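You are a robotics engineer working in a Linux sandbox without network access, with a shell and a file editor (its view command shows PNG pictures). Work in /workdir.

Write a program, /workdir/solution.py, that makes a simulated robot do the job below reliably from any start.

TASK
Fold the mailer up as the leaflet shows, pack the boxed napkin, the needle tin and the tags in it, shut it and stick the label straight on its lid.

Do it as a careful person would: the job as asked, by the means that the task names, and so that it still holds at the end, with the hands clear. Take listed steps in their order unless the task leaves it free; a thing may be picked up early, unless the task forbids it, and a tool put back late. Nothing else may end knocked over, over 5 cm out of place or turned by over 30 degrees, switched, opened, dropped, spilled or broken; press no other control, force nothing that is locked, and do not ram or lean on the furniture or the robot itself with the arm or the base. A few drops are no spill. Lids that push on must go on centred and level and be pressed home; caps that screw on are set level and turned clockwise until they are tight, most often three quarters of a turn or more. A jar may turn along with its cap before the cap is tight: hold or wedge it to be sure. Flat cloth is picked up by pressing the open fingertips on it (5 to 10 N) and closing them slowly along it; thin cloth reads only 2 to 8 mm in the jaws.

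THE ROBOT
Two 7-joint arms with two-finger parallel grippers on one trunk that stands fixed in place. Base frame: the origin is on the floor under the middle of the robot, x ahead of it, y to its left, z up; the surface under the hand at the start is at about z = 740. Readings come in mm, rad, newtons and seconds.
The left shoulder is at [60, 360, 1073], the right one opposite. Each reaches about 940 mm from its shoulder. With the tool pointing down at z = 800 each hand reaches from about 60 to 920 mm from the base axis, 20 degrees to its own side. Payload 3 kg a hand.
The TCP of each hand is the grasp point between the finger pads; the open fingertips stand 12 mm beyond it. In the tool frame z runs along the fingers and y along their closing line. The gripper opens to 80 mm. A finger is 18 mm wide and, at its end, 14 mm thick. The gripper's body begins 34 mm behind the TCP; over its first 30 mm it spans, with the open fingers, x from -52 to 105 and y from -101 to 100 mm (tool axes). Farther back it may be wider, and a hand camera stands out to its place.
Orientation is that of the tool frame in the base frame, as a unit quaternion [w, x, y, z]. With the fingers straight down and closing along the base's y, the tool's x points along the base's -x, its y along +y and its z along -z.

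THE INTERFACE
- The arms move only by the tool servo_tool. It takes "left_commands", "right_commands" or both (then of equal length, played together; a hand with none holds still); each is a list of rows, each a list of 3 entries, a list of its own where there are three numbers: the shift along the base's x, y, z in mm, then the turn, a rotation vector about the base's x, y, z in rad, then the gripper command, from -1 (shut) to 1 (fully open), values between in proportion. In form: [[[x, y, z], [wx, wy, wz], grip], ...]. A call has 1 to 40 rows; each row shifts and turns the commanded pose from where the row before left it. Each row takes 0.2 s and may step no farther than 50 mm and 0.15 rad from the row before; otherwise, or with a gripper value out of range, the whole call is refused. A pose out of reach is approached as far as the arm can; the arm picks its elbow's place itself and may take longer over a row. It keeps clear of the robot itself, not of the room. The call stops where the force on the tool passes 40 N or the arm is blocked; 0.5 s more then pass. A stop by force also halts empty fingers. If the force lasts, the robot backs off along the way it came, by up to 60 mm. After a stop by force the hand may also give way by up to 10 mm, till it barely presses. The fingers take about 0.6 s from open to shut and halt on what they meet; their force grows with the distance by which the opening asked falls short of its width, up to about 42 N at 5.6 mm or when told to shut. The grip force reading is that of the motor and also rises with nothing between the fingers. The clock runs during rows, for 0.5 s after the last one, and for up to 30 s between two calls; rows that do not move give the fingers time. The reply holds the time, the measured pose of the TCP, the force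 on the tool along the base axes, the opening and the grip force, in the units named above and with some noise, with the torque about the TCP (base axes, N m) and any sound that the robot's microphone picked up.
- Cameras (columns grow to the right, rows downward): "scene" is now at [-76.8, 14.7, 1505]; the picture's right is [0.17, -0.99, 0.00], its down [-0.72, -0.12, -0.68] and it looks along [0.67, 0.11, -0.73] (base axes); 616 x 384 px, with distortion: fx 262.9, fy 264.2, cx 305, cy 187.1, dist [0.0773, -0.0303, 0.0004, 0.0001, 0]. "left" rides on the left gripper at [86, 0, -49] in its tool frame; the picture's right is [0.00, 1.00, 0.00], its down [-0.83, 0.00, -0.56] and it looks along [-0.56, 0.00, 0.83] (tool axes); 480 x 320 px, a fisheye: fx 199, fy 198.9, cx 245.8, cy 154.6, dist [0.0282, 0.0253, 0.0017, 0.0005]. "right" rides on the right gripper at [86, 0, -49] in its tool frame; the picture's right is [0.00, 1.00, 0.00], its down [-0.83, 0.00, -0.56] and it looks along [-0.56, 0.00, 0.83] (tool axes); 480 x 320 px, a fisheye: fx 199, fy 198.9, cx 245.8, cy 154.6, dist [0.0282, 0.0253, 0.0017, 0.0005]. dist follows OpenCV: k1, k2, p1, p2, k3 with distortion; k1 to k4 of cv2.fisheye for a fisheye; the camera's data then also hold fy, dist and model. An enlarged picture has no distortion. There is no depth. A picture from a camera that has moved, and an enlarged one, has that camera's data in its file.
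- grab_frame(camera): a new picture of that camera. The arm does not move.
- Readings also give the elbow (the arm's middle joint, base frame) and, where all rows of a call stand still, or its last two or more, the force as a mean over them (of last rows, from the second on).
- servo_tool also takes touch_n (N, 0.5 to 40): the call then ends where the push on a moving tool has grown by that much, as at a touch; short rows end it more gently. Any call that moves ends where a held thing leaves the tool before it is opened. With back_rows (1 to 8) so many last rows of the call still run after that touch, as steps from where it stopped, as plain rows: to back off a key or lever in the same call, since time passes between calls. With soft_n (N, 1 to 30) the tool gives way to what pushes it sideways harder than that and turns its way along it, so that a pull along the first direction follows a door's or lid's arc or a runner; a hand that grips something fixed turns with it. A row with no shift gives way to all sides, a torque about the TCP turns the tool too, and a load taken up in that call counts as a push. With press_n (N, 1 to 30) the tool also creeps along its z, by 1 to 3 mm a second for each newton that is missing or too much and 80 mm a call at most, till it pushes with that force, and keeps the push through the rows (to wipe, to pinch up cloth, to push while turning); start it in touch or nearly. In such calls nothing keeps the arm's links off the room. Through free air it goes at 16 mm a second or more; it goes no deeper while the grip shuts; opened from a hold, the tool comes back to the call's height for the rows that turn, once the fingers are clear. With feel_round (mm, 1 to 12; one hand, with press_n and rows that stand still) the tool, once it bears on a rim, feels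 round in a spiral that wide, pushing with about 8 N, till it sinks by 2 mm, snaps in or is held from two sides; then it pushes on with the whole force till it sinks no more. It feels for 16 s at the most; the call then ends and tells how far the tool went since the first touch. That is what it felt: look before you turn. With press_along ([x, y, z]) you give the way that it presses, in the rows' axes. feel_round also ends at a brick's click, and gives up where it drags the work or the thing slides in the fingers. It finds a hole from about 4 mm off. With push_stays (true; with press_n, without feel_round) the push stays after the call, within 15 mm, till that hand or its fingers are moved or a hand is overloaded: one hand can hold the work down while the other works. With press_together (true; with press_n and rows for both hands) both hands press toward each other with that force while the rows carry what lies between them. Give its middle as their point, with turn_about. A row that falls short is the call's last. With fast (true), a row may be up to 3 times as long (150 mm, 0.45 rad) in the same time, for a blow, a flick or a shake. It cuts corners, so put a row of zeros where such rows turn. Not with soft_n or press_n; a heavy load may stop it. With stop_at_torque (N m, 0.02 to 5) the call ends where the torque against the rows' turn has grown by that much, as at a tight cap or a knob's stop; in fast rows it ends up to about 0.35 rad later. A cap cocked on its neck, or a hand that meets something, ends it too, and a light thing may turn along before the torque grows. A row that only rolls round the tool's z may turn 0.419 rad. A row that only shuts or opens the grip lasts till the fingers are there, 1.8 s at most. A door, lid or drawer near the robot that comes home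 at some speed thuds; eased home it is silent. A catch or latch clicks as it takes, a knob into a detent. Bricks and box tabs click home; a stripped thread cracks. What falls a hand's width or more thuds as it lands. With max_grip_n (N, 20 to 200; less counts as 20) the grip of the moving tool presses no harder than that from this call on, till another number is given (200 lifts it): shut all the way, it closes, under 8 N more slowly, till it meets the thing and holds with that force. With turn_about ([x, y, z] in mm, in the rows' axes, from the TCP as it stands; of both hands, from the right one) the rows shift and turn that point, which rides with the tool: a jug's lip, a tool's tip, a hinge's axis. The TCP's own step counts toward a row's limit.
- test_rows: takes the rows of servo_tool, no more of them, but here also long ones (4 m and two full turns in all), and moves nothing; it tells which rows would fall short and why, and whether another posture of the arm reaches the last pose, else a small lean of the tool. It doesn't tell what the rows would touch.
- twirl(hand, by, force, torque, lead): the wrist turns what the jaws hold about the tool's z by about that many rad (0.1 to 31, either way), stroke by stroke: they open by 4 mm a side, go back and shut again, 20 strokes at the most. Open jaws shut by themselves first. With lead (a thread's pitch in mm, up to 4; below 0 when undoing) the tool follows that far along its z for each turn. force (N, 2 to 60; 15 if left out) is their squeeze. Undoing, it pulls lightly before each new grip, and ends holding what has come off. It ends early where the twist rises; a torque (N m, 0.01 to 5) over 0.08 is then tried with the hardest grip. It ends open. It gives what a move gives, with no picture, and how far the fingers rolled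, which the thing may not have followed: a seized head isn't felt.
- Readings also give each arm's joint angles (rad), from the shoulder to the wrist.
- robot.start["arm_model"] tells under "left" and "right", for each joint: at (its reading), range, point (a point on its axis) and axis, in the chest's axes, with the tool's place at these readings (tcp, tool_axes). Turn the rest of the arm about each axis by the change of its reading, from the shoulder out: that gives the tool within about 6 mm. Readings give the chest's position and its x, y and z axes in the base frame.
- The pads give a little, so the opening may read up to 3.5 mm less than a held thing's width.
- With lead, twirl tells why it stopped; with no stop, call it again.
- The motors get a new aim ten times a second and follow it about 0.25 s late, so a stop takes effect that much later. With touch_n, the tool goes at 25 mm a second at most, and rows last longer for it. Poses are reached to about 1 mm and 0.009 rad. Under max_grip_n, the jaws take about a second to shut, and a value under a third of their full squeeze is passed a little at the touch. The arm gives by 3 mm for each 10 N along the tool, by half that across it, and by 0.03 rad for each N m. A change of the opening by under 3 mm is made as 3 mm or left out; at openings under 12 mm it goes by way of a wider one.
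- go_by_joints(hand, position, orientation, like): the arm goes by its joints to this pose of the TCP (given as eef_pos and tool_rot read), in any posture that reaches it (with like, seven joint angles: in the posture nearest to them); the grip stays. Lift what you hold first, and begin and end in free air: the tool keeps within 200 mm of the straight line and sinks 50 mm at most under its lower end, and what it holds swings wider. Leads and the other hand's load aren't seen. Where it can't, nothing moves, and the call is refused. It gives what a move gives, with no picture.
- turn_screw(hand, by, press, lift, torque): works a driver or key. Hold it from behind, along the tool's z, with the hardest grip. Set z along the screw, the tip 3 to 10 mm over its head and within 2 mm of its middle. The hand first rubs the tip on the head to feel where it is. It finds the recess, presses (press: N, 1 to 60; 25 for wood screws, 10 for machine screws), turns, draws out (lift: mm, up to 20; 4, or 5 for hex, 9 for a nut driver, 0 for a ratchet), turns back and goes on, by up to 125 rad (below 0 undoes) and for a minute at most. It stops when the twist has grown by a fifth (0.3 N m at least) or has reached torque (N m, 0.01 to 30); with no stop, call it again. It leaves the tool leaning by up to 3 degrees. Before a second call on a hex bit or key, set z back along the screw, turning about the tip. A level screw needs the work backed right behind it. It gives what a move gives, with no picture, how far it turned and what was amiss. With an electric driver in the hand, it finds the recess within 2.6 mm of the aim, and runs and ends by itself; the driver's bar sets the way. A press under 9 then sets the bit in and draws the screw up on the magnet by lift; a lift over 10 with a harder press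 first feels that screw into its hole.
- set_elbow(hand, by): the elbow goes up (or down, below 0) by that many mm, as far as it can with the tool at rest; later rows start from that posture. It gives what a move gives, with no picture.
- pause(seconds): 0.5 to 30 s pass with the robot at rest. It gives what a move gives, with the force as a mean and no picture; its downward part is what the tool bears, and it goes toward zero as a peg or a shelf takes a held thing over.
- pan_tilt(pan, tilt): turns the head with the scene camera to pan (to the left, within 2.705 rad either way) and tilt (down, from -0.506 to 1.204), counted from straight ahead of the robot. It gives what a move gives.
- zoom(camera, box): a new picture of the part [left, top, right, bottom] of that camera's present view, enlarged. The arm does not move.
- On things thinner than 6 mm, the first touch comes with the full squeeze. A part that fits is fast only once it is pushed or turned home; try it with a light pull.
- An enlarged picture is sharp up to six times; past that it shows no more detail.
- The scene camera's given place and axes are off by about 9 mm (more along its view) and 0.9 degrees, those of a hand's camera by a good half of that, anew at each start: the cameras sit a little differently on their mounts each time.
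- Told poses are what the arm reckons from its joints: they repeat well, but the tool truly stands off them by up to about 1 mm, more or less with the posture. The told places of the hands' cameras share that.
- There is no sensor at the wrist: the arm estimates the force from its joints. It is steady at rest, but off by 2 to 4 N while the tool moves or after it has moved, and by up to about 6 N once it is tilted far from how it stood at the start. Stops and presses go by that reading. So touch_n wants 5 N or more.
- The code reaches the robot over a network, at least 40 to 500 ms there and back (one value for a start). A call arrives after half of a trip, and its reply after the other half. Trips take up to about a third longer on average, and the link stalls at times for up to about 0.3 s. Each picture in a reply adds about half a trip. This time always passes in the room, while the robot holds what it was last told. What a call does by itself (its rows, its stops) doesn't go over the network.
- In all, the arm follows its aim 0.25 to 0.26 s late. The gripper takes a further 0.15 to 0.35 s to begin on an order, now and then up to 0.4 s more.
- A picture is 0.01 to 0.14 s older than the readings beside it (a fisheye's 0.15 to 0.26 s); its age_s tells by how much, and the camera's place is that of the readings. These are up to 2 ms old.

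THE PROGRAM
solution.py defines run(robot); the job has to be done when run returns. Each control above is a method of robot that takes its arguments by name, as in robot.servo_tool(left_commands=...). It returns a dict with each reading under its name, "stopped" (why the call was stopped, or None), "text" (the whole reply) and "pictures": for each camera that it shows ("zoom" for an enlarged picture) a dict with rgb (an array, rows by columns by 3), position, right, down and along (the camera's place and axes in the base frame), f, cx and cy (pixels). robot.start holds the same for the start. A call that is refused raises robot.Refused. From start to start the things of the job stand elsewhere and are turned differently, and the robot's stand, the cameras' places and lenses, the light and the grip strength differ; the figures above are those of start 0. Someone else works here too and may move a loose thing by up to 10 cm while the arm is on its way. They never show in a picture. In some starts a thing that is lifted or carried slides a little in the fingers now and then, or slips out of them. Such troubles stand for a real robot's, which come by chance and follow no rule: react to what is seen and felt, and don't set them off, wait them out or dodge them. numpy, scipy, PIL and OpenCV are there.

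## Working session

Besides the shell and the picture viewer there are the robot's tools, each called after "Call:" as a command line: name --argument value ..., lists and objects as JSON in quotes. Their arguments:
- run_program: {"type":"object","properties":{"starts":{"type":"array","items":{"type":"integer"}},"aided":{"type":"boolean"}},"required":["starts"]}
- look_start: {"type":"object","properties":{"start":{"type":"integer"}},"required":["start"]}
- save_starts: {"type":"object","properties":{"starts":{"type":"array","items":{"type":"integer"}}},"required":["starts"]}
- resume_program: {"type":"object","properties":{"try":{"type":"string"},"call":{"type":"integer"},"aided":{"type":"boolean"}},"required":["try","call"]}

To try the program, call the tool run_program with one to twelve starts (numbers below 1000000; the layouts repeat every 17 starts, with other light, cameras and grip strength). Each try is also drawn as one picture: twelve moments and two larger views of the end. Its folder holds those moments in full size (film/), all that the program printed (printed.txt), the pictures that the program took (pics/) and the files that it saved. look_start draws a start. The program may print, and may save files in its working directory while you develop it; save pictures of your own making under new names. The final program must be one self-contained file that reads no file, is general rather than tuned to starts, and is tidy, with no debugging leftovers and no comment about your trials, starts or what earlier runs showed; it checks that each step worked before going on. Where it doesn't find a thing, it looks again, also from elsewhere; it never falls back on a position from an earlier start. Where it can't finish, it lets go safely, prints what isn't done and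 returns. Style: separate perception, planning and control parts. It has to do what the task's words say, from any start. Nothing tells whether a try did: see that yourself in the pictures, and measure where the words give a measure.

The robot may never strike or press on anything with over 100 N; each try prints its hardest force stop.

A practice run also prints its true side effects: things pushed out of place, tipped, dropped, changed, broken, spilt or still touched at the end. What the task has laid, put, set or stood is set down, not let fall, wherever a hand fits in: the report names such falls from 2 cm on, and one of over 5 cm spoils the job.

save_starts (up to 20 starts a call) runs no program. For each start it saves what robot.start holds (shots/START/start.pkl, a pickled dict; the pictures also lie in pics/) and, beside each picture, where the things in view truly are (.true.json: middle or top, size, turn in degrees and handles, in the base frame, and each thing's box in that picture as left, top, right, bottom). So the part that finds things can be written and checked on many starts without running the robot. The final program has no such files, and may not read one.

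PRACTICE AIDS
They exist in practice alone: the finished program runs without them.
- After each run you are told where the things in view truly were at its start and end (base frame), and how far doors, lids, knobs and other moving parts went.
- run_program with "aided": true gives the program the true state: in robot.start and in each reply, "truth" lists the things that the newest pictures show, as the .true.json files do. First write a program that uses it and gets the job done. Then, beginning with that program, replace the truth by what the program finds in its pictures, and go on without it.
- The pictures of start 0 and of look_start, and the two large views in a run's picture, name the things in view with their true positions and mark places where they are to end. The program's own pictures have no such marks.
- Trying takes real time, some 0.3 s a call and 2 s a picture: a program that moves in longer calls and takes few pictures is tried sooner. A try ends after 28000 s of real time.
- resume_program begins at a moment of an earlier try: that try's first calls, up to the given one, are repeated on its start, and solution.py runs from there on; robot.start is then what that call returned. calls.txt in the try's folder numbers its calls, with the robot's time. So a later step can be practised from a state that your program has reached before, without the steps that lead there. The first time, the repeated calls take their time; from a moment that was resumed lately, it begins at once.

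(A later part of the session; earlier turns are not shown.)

```bash
cd /workdir && ls && wc -l src/*.py && cat cfg.json && cat L.sh C.sh S.sh build.sh
```

```text
C.sh
L.sh
S.sh
__pycache__
build.sh
c.py
c2.py
cfg.json
dev.py
ed.py
exp1.py
fitk.py
gap.py
geo.py
items.py
layouts.py
lib.py
mem.log
mem.sh
model.py
off.py
old_solution.py
ops.py
pics
pk.py
place1.py
prog.py
runs
sheet.py
shots
show.sh
solution.py
src
start0
state
view
x1.py
x2.py
z.sh
   255 src/p1_geometry.py
   336 src/p2_perception.py
   136 src/p3_planning.py
   471 src/p4_moves.py
   178 src/p5_planner.py
   162 src/p6_control.py
   585 src/p7_job.py
   256 src/p8_rest.py
    83 src/p9_run.py
  2462 total
{}
#!/bin/sh
# L.sh run from_step [n lines] [width]
awk -v s="$2" '$0 ~ "==== begin "s {p=1} p' /workdir/runs/$1*/log.txt | grep -v '^  swing' | sed -e 's/  */ /g' | head -${3:-60} | cut -c1-${4:-190}
#!/bin/sh
# C.sh run: the call to resume at for each finished step
python3 - "$1" <<'P'
import sys,re,glob
d=glob.glob('/workdir/runs/'+sys.argv[1]+'*')[0]
calls=[l.split() for l in open(d+'/calls.txt') if re.match(r'\d+ ',l)]
o=[]
for l in open(d+'/log.txt'):
    m=re.match(r'== (\w+) t([\d.]+)',l)
    if m: o.append(m[1]+':'+min((c for c in calls if c[3]=='pause'),key=lambda c:abs(float(c[1])-float(m[2])))[0])
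print(' '.join(o))
P
#!/bin/sh
# S.sh run: troubles and the last step of each start
for d in /workdir/runs/$1*; do echo "--- $(basename $d)"; grep -E "^==== begin|TROUBLE|^FAILED|^end" $d/log.txt | awk '/^==== begin/{s=$3;next} {print s": "$0}' | sed -e 's/  */ /g' -e "s/'perform:[0-9]*', //" -e "s/, 'go:[0-9]*'//" | cut -c1-${2:-200}; done
#!/bin/sh
# build.sh [dev]: concatenate the parts into solution.py
cd /workdir; cat src/p[0-9]*.py > prog.py; cp prog.py solution.py
[ "$1" = dev ] && cat >> solution.py <<'X'


exec(compile(open('/workdir/dev.py').read(), '/workdir/dev.py', 'exec'))
X
python3 -m py_compile solution.py
```

```bash
cd /workdir && cat src/p1_geometry.py src/p2_perception.py
```

```text
"""Fold a roll-end mailer, pack three things in it, shut it and label it.

Lengths are in mm and angles in degrees. The mailer's frame lies on the table
under the middle of its base, with x toward its right wall and y toward its lid.
"""
import copy
import itertools
import re
from typing import NamedTuple

import cv2
import numpy as np
from scipy.optimize import least_squares
from scipy.spatial.transform import Rotation


class Trouble(Exception):
    """A step did not work."""


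# =============================================================================
# Geometry and the shapes of the things
# =============================================================================

TABLE_Z = 740.0
HANDS = ("left", "right")


def sin(angle):
    return np.sin(np.radians(angle))


def cos(angle):
    return np.cos(np.radians(angle))


def wrap(angle, period=360.0):
    return (angle + period / 2) % period - period / 2


def unit(vectors):
    return vectors / np.maximum(np.linalg.norm(vectors, axis=-1, keepdims=True), 1e-9)


def turn(axis, angle):
    return cv2.Rodrigues(np.radians(angle) * np.array(axis, float))[0]


def rx(angle):
    return turn((1, 0, 0), angle)


def ry(angle):
    return turn((0, 1, 0), angle)


def rz(angle):
    return turn((0, 0, 1), angle)


def grid(*axes):
    """Every combination of the given values, one to a row."""
    return np.stack(np.meshgrid(*axes, indexing="ij"), -1).reshape(-1, len(axes)).astype(float)


class Pose(NamedTuple):
    """Where a hand's TCP is, how it is turned and how far it is open (None: as before)."""

    position: np.ndarray
    axes: np.ndarray
    width: float = None

    def shifted(self, x=0.0, y=0.0, z=0.0):
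        return self._replace(position=self.position + (x, y, z))

    def raised(self, z):
        return self.shifted(z=z)

    def drawn_back(self, distance):
        return self._replace(position=self.position - distance * self.axes[:, 2])

    def opened(self, width):
        return self._replace(width=width)


class Frame(NamedTuple):
    """A place and heading on the table."""

    x: float
    y: float
    yaw: float

    @property
    def origin(self):
        return np.array([self.x, self.y, TABLE_Z])

    @property
    def axes(self):
        return rz(self.yaw)

    def to_base(self, points):
        return self.origin + np.asarray(points, float) @ self.axes.T

    def to_local(self, points):
        return (np.asarray(points, float) - self.origin) @ self.axes

    def place(self, pose):
        return Pose(self.to_base(pose.position), self.axes @ pose.axes, pose.width)

    def local(self, pose):
        return Pose(self.to_local(pose.position), self.axes.T @ pose.axes, pose.width)

    def moved(self, x, y, yaw=0.0):
        return Frame(*self.to_base((x, y, 0))[:2], self.yaw + yaw)

    def toward(self, other, share):
        return Frame(self.x + share * (other.x - self.x), self.y + share * (other.y - self.y),
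                     self.yaw + share * wrap(other.yaw - self.yaw))

    def offset(self, other, radius=150.0):
        """How far apart the two frames put points within the radius."""
        return np.hypot(self.x - other.x, self.y - other.y) + radius * abs(np.radians(wrap(self.yaw - other.yaw)))


BASE = Frame(0.0, 0.0, 0.0)


def to_base_all(frames, points):
    """The points as each row (x, y, yaw) of frames places them."""
    x, y, yaw = np.asarray(frames, float).T[:, :, None]
    px, py, pz = np.asarray(points, float).T
    return np.stack([x + cos(yaw) * px - sin(yaw) * py, y + sin(yaw) * px + cos(yaw) * py, 0 * x + TABLE_Z + pz], -1)


class Block(NamedTuple):
    """An upright box about the origin of a frame."""

    frame: Frame
    length: float
    width: float
    bottom: float
    top: float

    def corners(self):
        return self.frame.to_base(grid((-self.length / 2, self.length / 2), (-self.width / 2, self.width / 2),
                                       (self.bottom, self.top)))

    def rim(self, spacing):
        """Points round the block in its own frame, and the outward direction at each."""
        return rim_samples(self._replace(frame=BASE).corners()[[0, 2, 6, 4], :2], spacing)

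    def distance(self, points):
        """How far the points are from the block and from the space under it."""
        beyond = np.abs(self.frame.to_local(points)) - (self.length / 2, self.width / 2, self.top)
        return np.linalg.norm(np.maximum(beyond, 0), axis=-1) + np.minimum(beyond.max(-1), 0)


def rim_samples(polygon, spacing):
    """Points along a convex polygon, and its outward direction at each."""
    polygon = np.array(polygon, float)
    points, outward = [], []
    for start, end in zip(polygon, np.roll(polygon, -1, 0)):
        count = max(1, round(np.linalg.norm(end - start) / spacing))
        normal = unit((end - start)[::-1] * (1, -1))
        normal *= np.sign(normal @ (start - polygon.mean(0)))
        points += [start + (end - start) * (k + 0.5) / count for k in range(count)]
        outward += [normal] * count
    return np.array(points), np.array(outward)


class Panel(NamedTuple):
    parent: str
    crease: tuple
    axis: tuple
    outline: list


def mailer_panels():
    def mirrored(points, sx=1, sy=1):
        return [(sx * x, sy * y) for x, y in points]

    def across(half):
        return half + mirrored(half[::-1], sx=-1)

    def along(half):
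        return half + mirrored(half[::-1], sy=-1)

    ear = [(85, 54.5), (132.4, 54.5), (132.4, 98), (108, 113.4), (85, 113.4)]
    wing = [(77, 118.5), (99, 128), (119, 143.5), (133.4, 163), (133.4, 190.4), (77, 211.2)]
    panels = {
        "base": Panel(None, (0, 0), (1, 0, 0), across([(88.2, -51.5), (88.2, 51.5)])),
        "front": Panel("base", (0, -51.5), (-1, 0, 0), across([(85, -116.5), (85, -51.5)])),
        "back": Panel("base", (0, 51.5), (1, 0, 0), across([(85, 51.5), (85, 116.5)])),
        "lid": Panel("back", (0, 116.5), (1, 0, 0), across([(77, 116.5), (77, 216.4)])),
        "tuck": Panel("lid", (0, 216.4), (1, 0, 0), across([(72.3, 216.4), (72.3, 257), (67, 270.5), (55, 276.4)])),
    }
    for sign, side in ((-1, "left"), (1, "right")):
        for name, parent, x, outline in (
                ("front ear", "front", 85, mirrored(ear, sy=-1)),
                ("back ear", "back", 85, ear),
                ("wing", "lid", 77, wing),
                ("outer", "base", 88.2, along([(88.2, 52.5), (153.5, 52.5)])),
                ("top", side + " outer", 153.5, along([(153.5, 49), (160.3, 49)])),
                ("inner", side + " top", 160.3, along([(160.3, 48.6), (223.2, 45.6)]))):
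            panels[f"{side} {name}"] = Panel(parent, (sign * x, 0), (0, -sign, 0), mirrored(outline, sx=sign))
    return panels


class Mailer:
    """The card's panels, hinged at their creases. Folds are angles by panel name."""

    CARD = 3.0
    PANELS = mailer_panels()
    SAMPLES = [rim_samples(panel.outline, 7.0) for panel in PANELS.values()]
    RIM = np.concatenate([points for points, _ in SAMPLES])
    OUTWARD = np.concatenate([outward for _, outward in SAMPLES])
    OWNER = np.concatenate([[k] * len(points) for k, (points, _) in enumerate(SAMPLES)])

    def __init__(self, folds):
        placed = {None: (np.array([0, 0, self.CARD / 2]), np.eye(3))}
        for name, panel in self.PANELS.items():
            origin, axes = placed[panel.parent]
            crease = np.array([*panel.crease, 0.0])
            fold = turn(panel.axis, folds.get(name, 0.0))
            placed[name] = origin + axes @ (crease - fold @ crease), axes @ fold
        self.origins, self.axes = (np.array([placed[name][k] for name in self.PANELS]) for k in (0, 1))

    def points(self, owners, flat, height=0.0):
        """Where points of the flat blank have come to."""
        flat = np.column_stack([flat, np.broadcast_to(height, len(flat))])
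        return self.origins[owners] + np.einsum("nij,nj->ni", self.axes[owners], flat)

    def rim(self, outside=0.0, height=0.0):
        return self.points(self.OWNER, self.RIM + outside * self.OUTWARD, height)


BOARD_TOP, FEEDER_TOP, ITEM_HEIGHT, LID_TOP = 6.0, 81.0, 16.0, 68.0
LABEL_WIDTH, LABEL_LENGTH = 50.0, 75.0
ITEMS = {"boxed napkin": (120.0, 50.0), "needle tin": (55.0, 33.0), "tags": (55.0, 38.0)}


def feeder_under(label):
    """The feeder, given the label that it offers. The label's free end points along its -y."""
    return Block(label.frame.moved(0, 46), 120.0, 118.0, BOARD_TOP, FEEDER_TOP)


def open_box(frame):
    """The room that the formed box takes up, with its lid laid back."""
    return Block(frame.moved(0, 60), 182.0, 228.0, 0.0, 125.0)


def resting(item, board):
    """The item at the height of what it lies on."""
    bottom = BOARD_TOP if board.distance(item.corners() * (1, 1, 0) + (0, 0, TABLE_Z)).min() < -3 else 0.0
    return item._replace(bottom=bottom, top=bottom + ITEM_HEIGHT)


# =============================================================================
# Perception
# =============================================================================

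TEAL, WOOD = 0.12, -0.065
WOOD_COLOUR = np.array([1.25, 1.0, 0.75])
MOUNT_SPREAD = np.array([6, 6, 10, 0.6, 0.6, 0.6])


class Camera:
    """What is learnt about a camera: its colour gains and the errors of its told place and tilt."""

    def __init__(self, picture):
        self.gains, self.errors = np.ones(3), np.zeros(6)
        view = View(self, picture)
        pixels = view.project(grid(np.arange(480, 900, 10), np.arange(-550, 600, 10), [TABLE_Z]))
        colours = np.stack([view.read(channel, pixels) for channel in view.channels], -1)
        colours = colours[colours.sum(1) > 120]
        if len(colours) > 100:
            shares = colours / colours.mean(1, keepdims=True)
            warmth = shares[:, 0] - shares[:, 2]
            self.gains = WOOD_COLOUR / np.median(shares[warmth > np.percentile(warmth, 55)], 0)


class View:
    """A picture with its colour maps. An enlarged picture names the whole one that it is a part of."""

    def __init__(self, camera, picture, whole=None):
        self.camera, self.picture, self.place = camera, picture, np.array(picture["position"])
        self.axes = np.array([picture["right"], picture["down"], picture["along"]])
        self.carrier = self.axes if whole is None else whole.axes
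        self.channels = red, green, blue = cv2.split((picture["rgb"] * camera.gains).astype(np.float32))
        self.shape = red.shape
        self.light = (red + green + blue) / 3
        self.cyan = (green + blue) / 2 - red
        total = cv2.GaussianBlur(3 * self.light, (0, 0), 0.7) + 12
        self.teal = cv2.GaussianBlur(self.cyan, (0, 0), 0.7) / total
        self.yellow = cv2.GaussianBlur((red + green) / 2 - blue, (0, 0), 0.7) / total

    @property
    def position(self):
        return self.place + self.camera.errors[:3] @ self.carrier

    def onto(self, origin, axes):
        """The same picture, as if the plane with this origin and these axes were the table."""
        view = copy.copy(self)
        view.place = (self.place - origin) @ axes + BASE.origin
        view.axes, view.carrier = self.axes @ axes, self.carrier @ axes
        return view

    def project(self, points):
        tilt = turn(self.camera.errors[3:] @ self.carrier, 1.0)
        x, y, z = np.moveaxis((np.asarray(points, float) - self.position) @ (tilt @ self.axes.T), -1, 0)
        lens = self.picture
        if lens.get("model") == "fisheye":
            radius = np.maximum(np.hypot(x, y), 1e-9)
            angle = np.minimum(np.arctan2(radius, z), 1.7)
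            scale = angle * np.polyval([*lens["dist"][3::-1], 1], angle ** 2) / radius
            a, b = x * scale, y * scale
        else:
            a, b = (np.clip(v / np.maximum(z, 1.0), -1.5, 1.5) for v in (x, y))
            if lens.get("dist") is not None:
                k1, k2, p1, p2, k3 = lens["dist"]
                r2 = a * a + b * b
                scale = np.polyval([k3, k2, k1, 1], r2)
                a, b = (a * scale + 2 * p1 * a * b + p2 * (r2 + 2 * a * a),
                        b * scale + 2 * p2 * a * b + p1 * (r2 + 2 * b * b))
        return np.stack([a, b], -1) * (lens["f"], lens.get("fy", lens["f"])) + (lens["cx"], lens["cy"])

    def scale(self, points):
        """Pixels to a millimetre at the points."""
        return self.picture["f"] / np.linalg.norm(points - self.position, axis=-1)

    @staticmethod
    def read(image, pixels):
        """The image's values at the pixels, and 0 outside it."""
        flat = pixels.reshape(-1, 2).astype(np.float32)
        rows = np.resize(flat, (len(flat) // 1024 + 1, 1024, 2))
        return cv2.remap(image, rows, None, cv2.INTER_LINEAR).ravel()[:len(flat)].reshape(pixels.shape[:-1])

    def cover(self, polygons):
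        """A mask of the pixels that polygons in space cover."""
        mask = np.zeros(self.shape, np.float32)
        for polygon in polygons:
            cv2.fillPoly(mask, [np.round(self.project(polygon) * 16).astype(np.int32)], 1.0, shift=4)
        return mask

    def verdict(self, points):
        """1 where the card's colour shows at the points, -1 for the table's, else 0."""
        teal = self.read(self.teal, self.project(points))
        return (teal > TEAL) * 1.0 - (teal < WOOD)


class Outline:
    """The mailer's silhouette as one view ought to show it, matched with the edges that it does show."""

    def __init__(self, view, frame, folds, reach):
        mailer = Mailer(folds)
        faces = np.array([frame.to_base(mailer.rim(height=k * Mailer.CARD / 2)) for k in (-1, 1)])
        pixels = view.project(faces)
        middle = view.project(frame.to_base(mailer.rim()))
        ahead = mailer.points(Mailer.OWNER, Mailer.RIM + Mailer.OUTWARD[:, ::-1] * (1, -1))
        normal = unit(view.project(frame.to_base(ahead)) - middle)[:, ::-1] * (1, -1)
        outward = view.project(frame.to_base(mailer.rim(outside=1.0))) - middle
        normal *= np.sign((normal * outward).sum(1))[:, None]
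        face = (pixels * normal).sum(-1).argmax(0)
        pixels = pixels[face, np.arange(len(face))]
        scale = view.scale(faces[0])
        cover = view.cover(rim[Mailer.OWNER == k] for rim in faces for k in range(len(Mailer.PANELS)))

        def beside(image, steps):
            return view.read(image, pixels[:, None] + normal[:, None] * steps[..., None])

        margin = np.maximum(3.0, 3.5 * scale)[:, None]
        free = beside(cover, margin * (0.7, 1.5)).max(1) < 0.5
        inner, outer = beside(view.teal, margin * (-1, 1)).T
        self.wrong = free & ((inner < WOOD) & (beside(cover, -1.5 * margin)[:, 0] > 0.5) | (outer > TEAL))
        self.right = free & (inner > TEAL) & (outer < WOOD)

        span = int(reach * scale.max()) + 6
        steps = np.arange(-span, span + 1.0)[None]
        teal, cyan = beside(view.teal, steps), beside(view.cyan, steps)
        edge = ((teal[:, :-7] > TEAL) & (teal[:, 1:-6] > TEAL) & (teal[:, 6:-1] < WOOD) & (teal[:, 7:] < WOOD)
                & (cyan[:, 3:-4] + cyan[:, 3:-4] >= cyan[:, :-7] + cyan[:, 7:])
                & (cyan[:, 4:-3] + cyan[:, 4:-3] < cyan[:, :-7] + cyan[:, 7:]))
        first = np.where(edge, np.abs(steps[:, 3:-4] + 0.5), np.inf).argmin(1)
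        window = np.take_along_axis(cyan, first[:, None] + np.arange(8), 1)
        high, low = window[:, :2].mean(1), window[:, 6:].mean(1)
        gap = steps[0, first] + 1.6 + (window[:, 2:6] - low[:, None]).sum(1) / np.maximum(high - low, 1.0)
        self.found = free & edge.any(1) & (np.abs(gap) < reach * scale + 1.0)

        self.view, self.normal = view, normal[self.found]
        self.height = ((face - 0.5) * Mailer.CARD)[self.found]
        self.edge = ((pixels * normal).sum(1) + gap)[self.found]
        self.noise = np.hypot(0.35, 0.5 * scale[self.found])

    def errors(self, frame, mailer):
        points = mailer.points(Mailer.OWNER[self.found], Mailer.RIM[self.found], self.height)
        return ((self.view.project(frame.to_base(points)) * self.normal).sum(1) - self.edge) / self.noise


class Sighting(NamedTuple):
    """The mailer as it was seen: how many outline points agree, and the share that do not."""

    frame: Frame
    folds: dict
    support: int
    misfit: float

    @property
    def trusted(self):
        return self.support >= 25 and self.misfit < 0.2


def fit_mailer(views, frame, folds, loose=None, calibrate=(), reaches=(14, 9, 5, 3)):
    """Fit the mailer's place to the views, and with it the folds in loose (name: spread) and some cameras' errors."""
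    loose = loose or {}
    prior = np.array([*frame, *(folds.get(name, 0.0) for name in loose), *np.zeros(6 * len(calibrate))])
    spread = np.array([8, 8, 3, *loose.values(), *np.tile(MOUNT_SPREAD, len(calibrate))])
    guess = np.concatenate([prior[:3 + len(loose)], *(camera.errors for camera in calibrate)])

    def unpack(values):
        for camera, errors in zip(calibrate, values[3 + len(loose):].reshape(-1, 6)):
            camera.errors = errors
        return Frame(*values[:3]), {**folds, **dict(zip(loose, values[3:]))}

    def residuals(values, outlines, tolerance):
        place, angles = unpack(values)
        mailer = Mailer(angles)
        seen = np.concatenate([outline.errors(place, mailer) for outline in outlines])
        return np.concatenate([tolerance * np.arcsinh(seen / tolerance), (values - prior) / spread])

    for reach in reaches:
        outlines = [Outline(view, *unpack(guess), reach) for view in views]
        guess = least_squares(residuals, guess, args=(outlines, reach / 3), x_scale=spread, max_nfev=6).x
    place, angles = unpack(guess)
    outlines = [Outline(view, place, angles, reaches[-1]) for view in views]
    right, wrong = sum(o.right.sum() for o in outlines), sum(o.wrong.sum() for o in outlines)
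    return Sighting(place, angles, right, wrong / max(right + wrong, 1))


def panels(frame, folds, outside=0.0):
    """The outlines of the mailer's panels in space."""
    rim = frame.to_base(Mailer(folds).rim(outside))
    return [rim[Mailer.OWNER == k] for k in range(len(Mailer.PANELS))]


def agreement(views, frame, folds):
    """Pixels of card less pixels of table under the mailer's silhouette."""
    polygons = panels(frame, folds)
    return sum((view.cover(polygons) * ((view.teal > TEAL) * 1.0 - (view.teal < WOOD))).sum() for view in views)


def search_mailer(views, folds, frames):
    """The row of frames that best puts the mailer's outline between teal and table."""
    mailer = Mailer(folds)
    inside, outside = mailer.rim(outside=-9.0)[::4], mailer.rim(outside=12.0)[::2]
    score = np.zeros(len(frames))
    for view in views:
        typical = Frame(*np.median(frames, 0))
        cover = view.cover(panels(typical, folds))
        around = outside[view.read(cover, view.project(typical.to_base(outside))) < 0.5]
        for part in np.array_split(np.arange(len(frames)), len(frames) // 2000 + 1):
            score[part] += view.verdict(to_base_all(frames[part], inside)).mean(1)
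            score[part] -= view.verdict(to_base_all(frames[part], around)).sum(1) / max(len(around), 1)
    return Frame(*frames[score.argmax()])


def find_blank(view):
    """The flat blank anywhere on the table, or None."""
    cells = grid(np.arange(250, 1050, 10), np.arange(-600, 750, 10), [TABLE_Z])
    teal = (view.verdict(cells) > 0).reshape(80, -1).astype(np.uint8)
    count, _, stats, centres = cv2.connectedComponentsWithStats(cv2.erode(teal, np.ones((5, 5))))
    if count < 2:
        return None
    column, row = centres[1 + stats[1:, cv2.CC_STAT_AREA].argmax()]
    near = np.arange(-108, 109, 12)
    coarse = search_mailer([view], {}, grid(250 + 10 * row + near, -600 + 10 * column + near, np.arange(-180, 180, 6)))
    sighting = fit_mailer([view], coarse, {}, reaches=(25, 18, 12, 8))
    return sighting.frame if sighting.support >= 60 and sighting.misfit < 0.35 else None


def likeness(view, name):
    """For each pixel, from -1 to 1: does it look like that thing?"""
    wood = view.light[(view.teal < WOOD) & (view.yellow > 0.08)]
    light = view.light / (np.percentile(wood, 70) if len(wood) > 200 else np.percentile(view.light, 80))
    pale = [(0.06 - view.yellow) / 0.03, (view.teal + 0.07) / 0.03]
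    signs = {"board": [(view.teal + 0.04) / 0.04],
             "feeder": [(0.5 - light) / 0.1, (0.1 - view.teal) / 0.03, (0.03 - view.yellow) / 0.03],
             "tags": [(view.yellow - 0.175) / 0.035],
             "needle tin": [(view.teal - 0.105) / 0.04],
             "boxed napkin": [(0.014 - view.teal) / 0.02, (light - 0.5) / 0.1, *pale],
             "label": [(0.07 - view.teal) / 0.05, (light - 0.72) / 0.25, *pale]}[name]
    return np.clip(np.min(signs, 0), -1, 1).astype(np.float32)


def block_scores(view, image, block, frames, bands):
    """For each row of frames, from -1 to 1: how well the block's silhouette fits the image."""
    rim, outward = block.rim(max(block.length / 10, 2 * bands[0]))
    edge = to_base_all(frames, np.column_stack([rim, np.full(len(rim), block.top)]))
    out = to_base_all(frames, np.column_stack([rim + outward, np.full(len(rim), block.top)])) - edge
    edge[..., 2] -= (((view.position - edge) * out).sum(-1) > 0) * (block.top - block.bottom)
    pixels = view.project(edge)
    across = view.project(edge + out) - pixels
    steps = [view.read(image, pixels - band * across) - view.read(image, pixels + band * across) for band in bands]
    return np.mean(steps, (0, 2)) / 2


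def find_block(views, name, block, span=12.0, turns=8.0, ignored=()):
    """The block at its best place within span and turns of where it was, and how well it fits there.

    What shows within the ignored polygons is taken for something else. Of the tin, only the lid is coloured.
    """
    images = [np.minimum(likeness(view, name), 1 - 2 * view.cover(ignored)) for view in views]
    bottom, block = block.bottom, block._replace(bottom=block.top - 2) if name == "needle tin" else block
    step = min(block.width / 6, max(span / 4, 1.5))
    while True:
        turn_step = np.degrees(step / (0.5 * max(block.length, block.width)))
        shifts = step * np.arange(-np.ceil(span / step), np.ceil(span / step) + 1)
        frames = block.frame + grid(shifts, shifts, np.linspace(-turns, turns, 1 + 2 * round(turns / turn_step)))
        bands = (max(1.0, step), max(2.5, 2 * step))
        scores = np.concatenate([np.mean([block_scores(view, image, block, part, bands)
                                          for view, image in zip(views, images)], 0)
                                 for part in np.array_split(frames, len(frames) // 4000 + 1)])
        block = block._replace(frame=Frame(*frames[scores.argmax()]))
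        if step < 0.6:
            scores = [block_scores(view, image, block, [block.frame], (3.0, 5.0)) for view, image in zip(views, images)]
            return block._replace(bottom=bottom), np.mean(scores)
        span, turns, step = 1.5 * step, min(turns, 1.5 * turn_step), step / 2.5


def find_board(view):
    """The order board, with its y toward the feeder, or None."""
    patches = [(likeness(view, name), sign, points) for name, sign, points in (
        ("feeder", 1, grid((-44, 44), (52, 95, 140), [FEEDER_TOP])),
        ("feeder", 1, grid((-20, 20), (108, 140), [FEEDER_TOP])),
        ("label", 1, grid((-12, 12), (28, 50, 72), [FEEDER_TOP])),
        ("board", 1, grid((-80, 0, 80), (-145, -90), [BOARD_TOP])),
        ("board", -1, grid((-115, 115), (-170, -100), [0])))]

    def pattern(frames):
        return sum(sign * view.read(image, view.project(to_base_all(frames, points))).mean(1)
                   for image, sign, points in patches)

    options = []
    for yaw in range(-180, 180, 30):
        frames = grid(np.arange(380, 900, 12), np.arange(-500, 100, 12), (yaw - 10, yaw, yaw + 10))
        board = Block(Frame(*frames[pattern(frames).argmax()]), 190.0, 320.0, 0.0, BOARD_TOP)
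        board, outline = find_block([view], "board", board, span=24, turns=12)
        inside = pattern(board.frame + grid((-10, -5, 0, 5, 10), (-10, -5, 0, 5, 10), [0])).max()
        if inside > 2.0 and outline > 0.4:
            options.append((inside + 4 * outline, board))
    return max(options, key=lambda option: option[0])[1] if options else None


class Room:
    """A map of the table: its front edge, and how far each spot is from walls and things other than the job's."""

    CELL, CORNER, SIZE = 8.0, np.array([200.0, -900.0]), (120, 205)

    def __init__(self, scene, views, blank, board):
        cells = grid(*(self.CORNER[k] + self.CELL * np.arange(self.SIZE[k]) for k in (0, 1)), [TABLE_Z])
        x, y = cells[:, :2].T.reshape(2, *self.SIZE)
        near_blank = cv2.dilate(self._paint(blank.to_base(Mailer({}).rim()), Mailer.OWNER), np.ones((5, 5))) > 0
        near_board = board.distance(cells).reshape(self.SIZE) < 30
        lit = scene.read(scene.light * (scene.teal < WOOD), scene.project(cells)).reshape(self.SIZE)
        profile = np.percentile(lit[:, np.abs(y[0]) < 560], 70, axis=1)
        self.edge = x[np.argmax(profile > 0.78 * np.median(profile[40:70])), 0]
        wood = np.any([view.verdict(cells) < 0 for view in views], 0).reshape(self.SIZE)
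        taken = ~(wood | near_blank | near_board)
        first = np.argmax(x[:, 0] > self.edge + 30)
        taken[:first] = taken[first] & (y[0] < -400)
        taken = cv2.morphologyEx(taken.astype(np.uint8), cv2.MORPH_OPEN, np.ones((4, 4)))
        labels = cv2.connectedComponents(taken)[1]
        tall = (taken > 0) & np.isin(labels, np.concatenate([labels[-1], labels[:, 0]]))
        self._to_any, self._to_tall = self._distances(taken > 0), self._distances(tall)

    def _paint(self, points, owners):
        mask = np.zeros(self.SIZE, np.uint8)
        for owner in set(owners):
            cv2.fillPoly(mask, [np.round(self._cells(points[owners == owner])).astype(np.int32)], 1)
        return mask

    def _cells(self, points):
        return ((points[..., :2] - self.CORNER) / self.CELL)[..., ::-1]

    def _distances(self, mask):
        outside, inside = (cv2.distanceTransform(part.astype(np.uint8), cv2.DIST_L2, 5) for part in (~mask, mask))
        return (outside - inside - 0.5) * self.CELL

    def clearance(self, points):
        cells = np.clip(self._cells(points), 0, np.array(self.SIZE[::-1]) - 1)
        over_flat_things = np.maximum(View.read(self._to_any, cells), 3 * (points[..., 2] - TABLE_Z - 10))
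        return np.minimum(View.read(self._to_tall, cells), over_flat_things)
```

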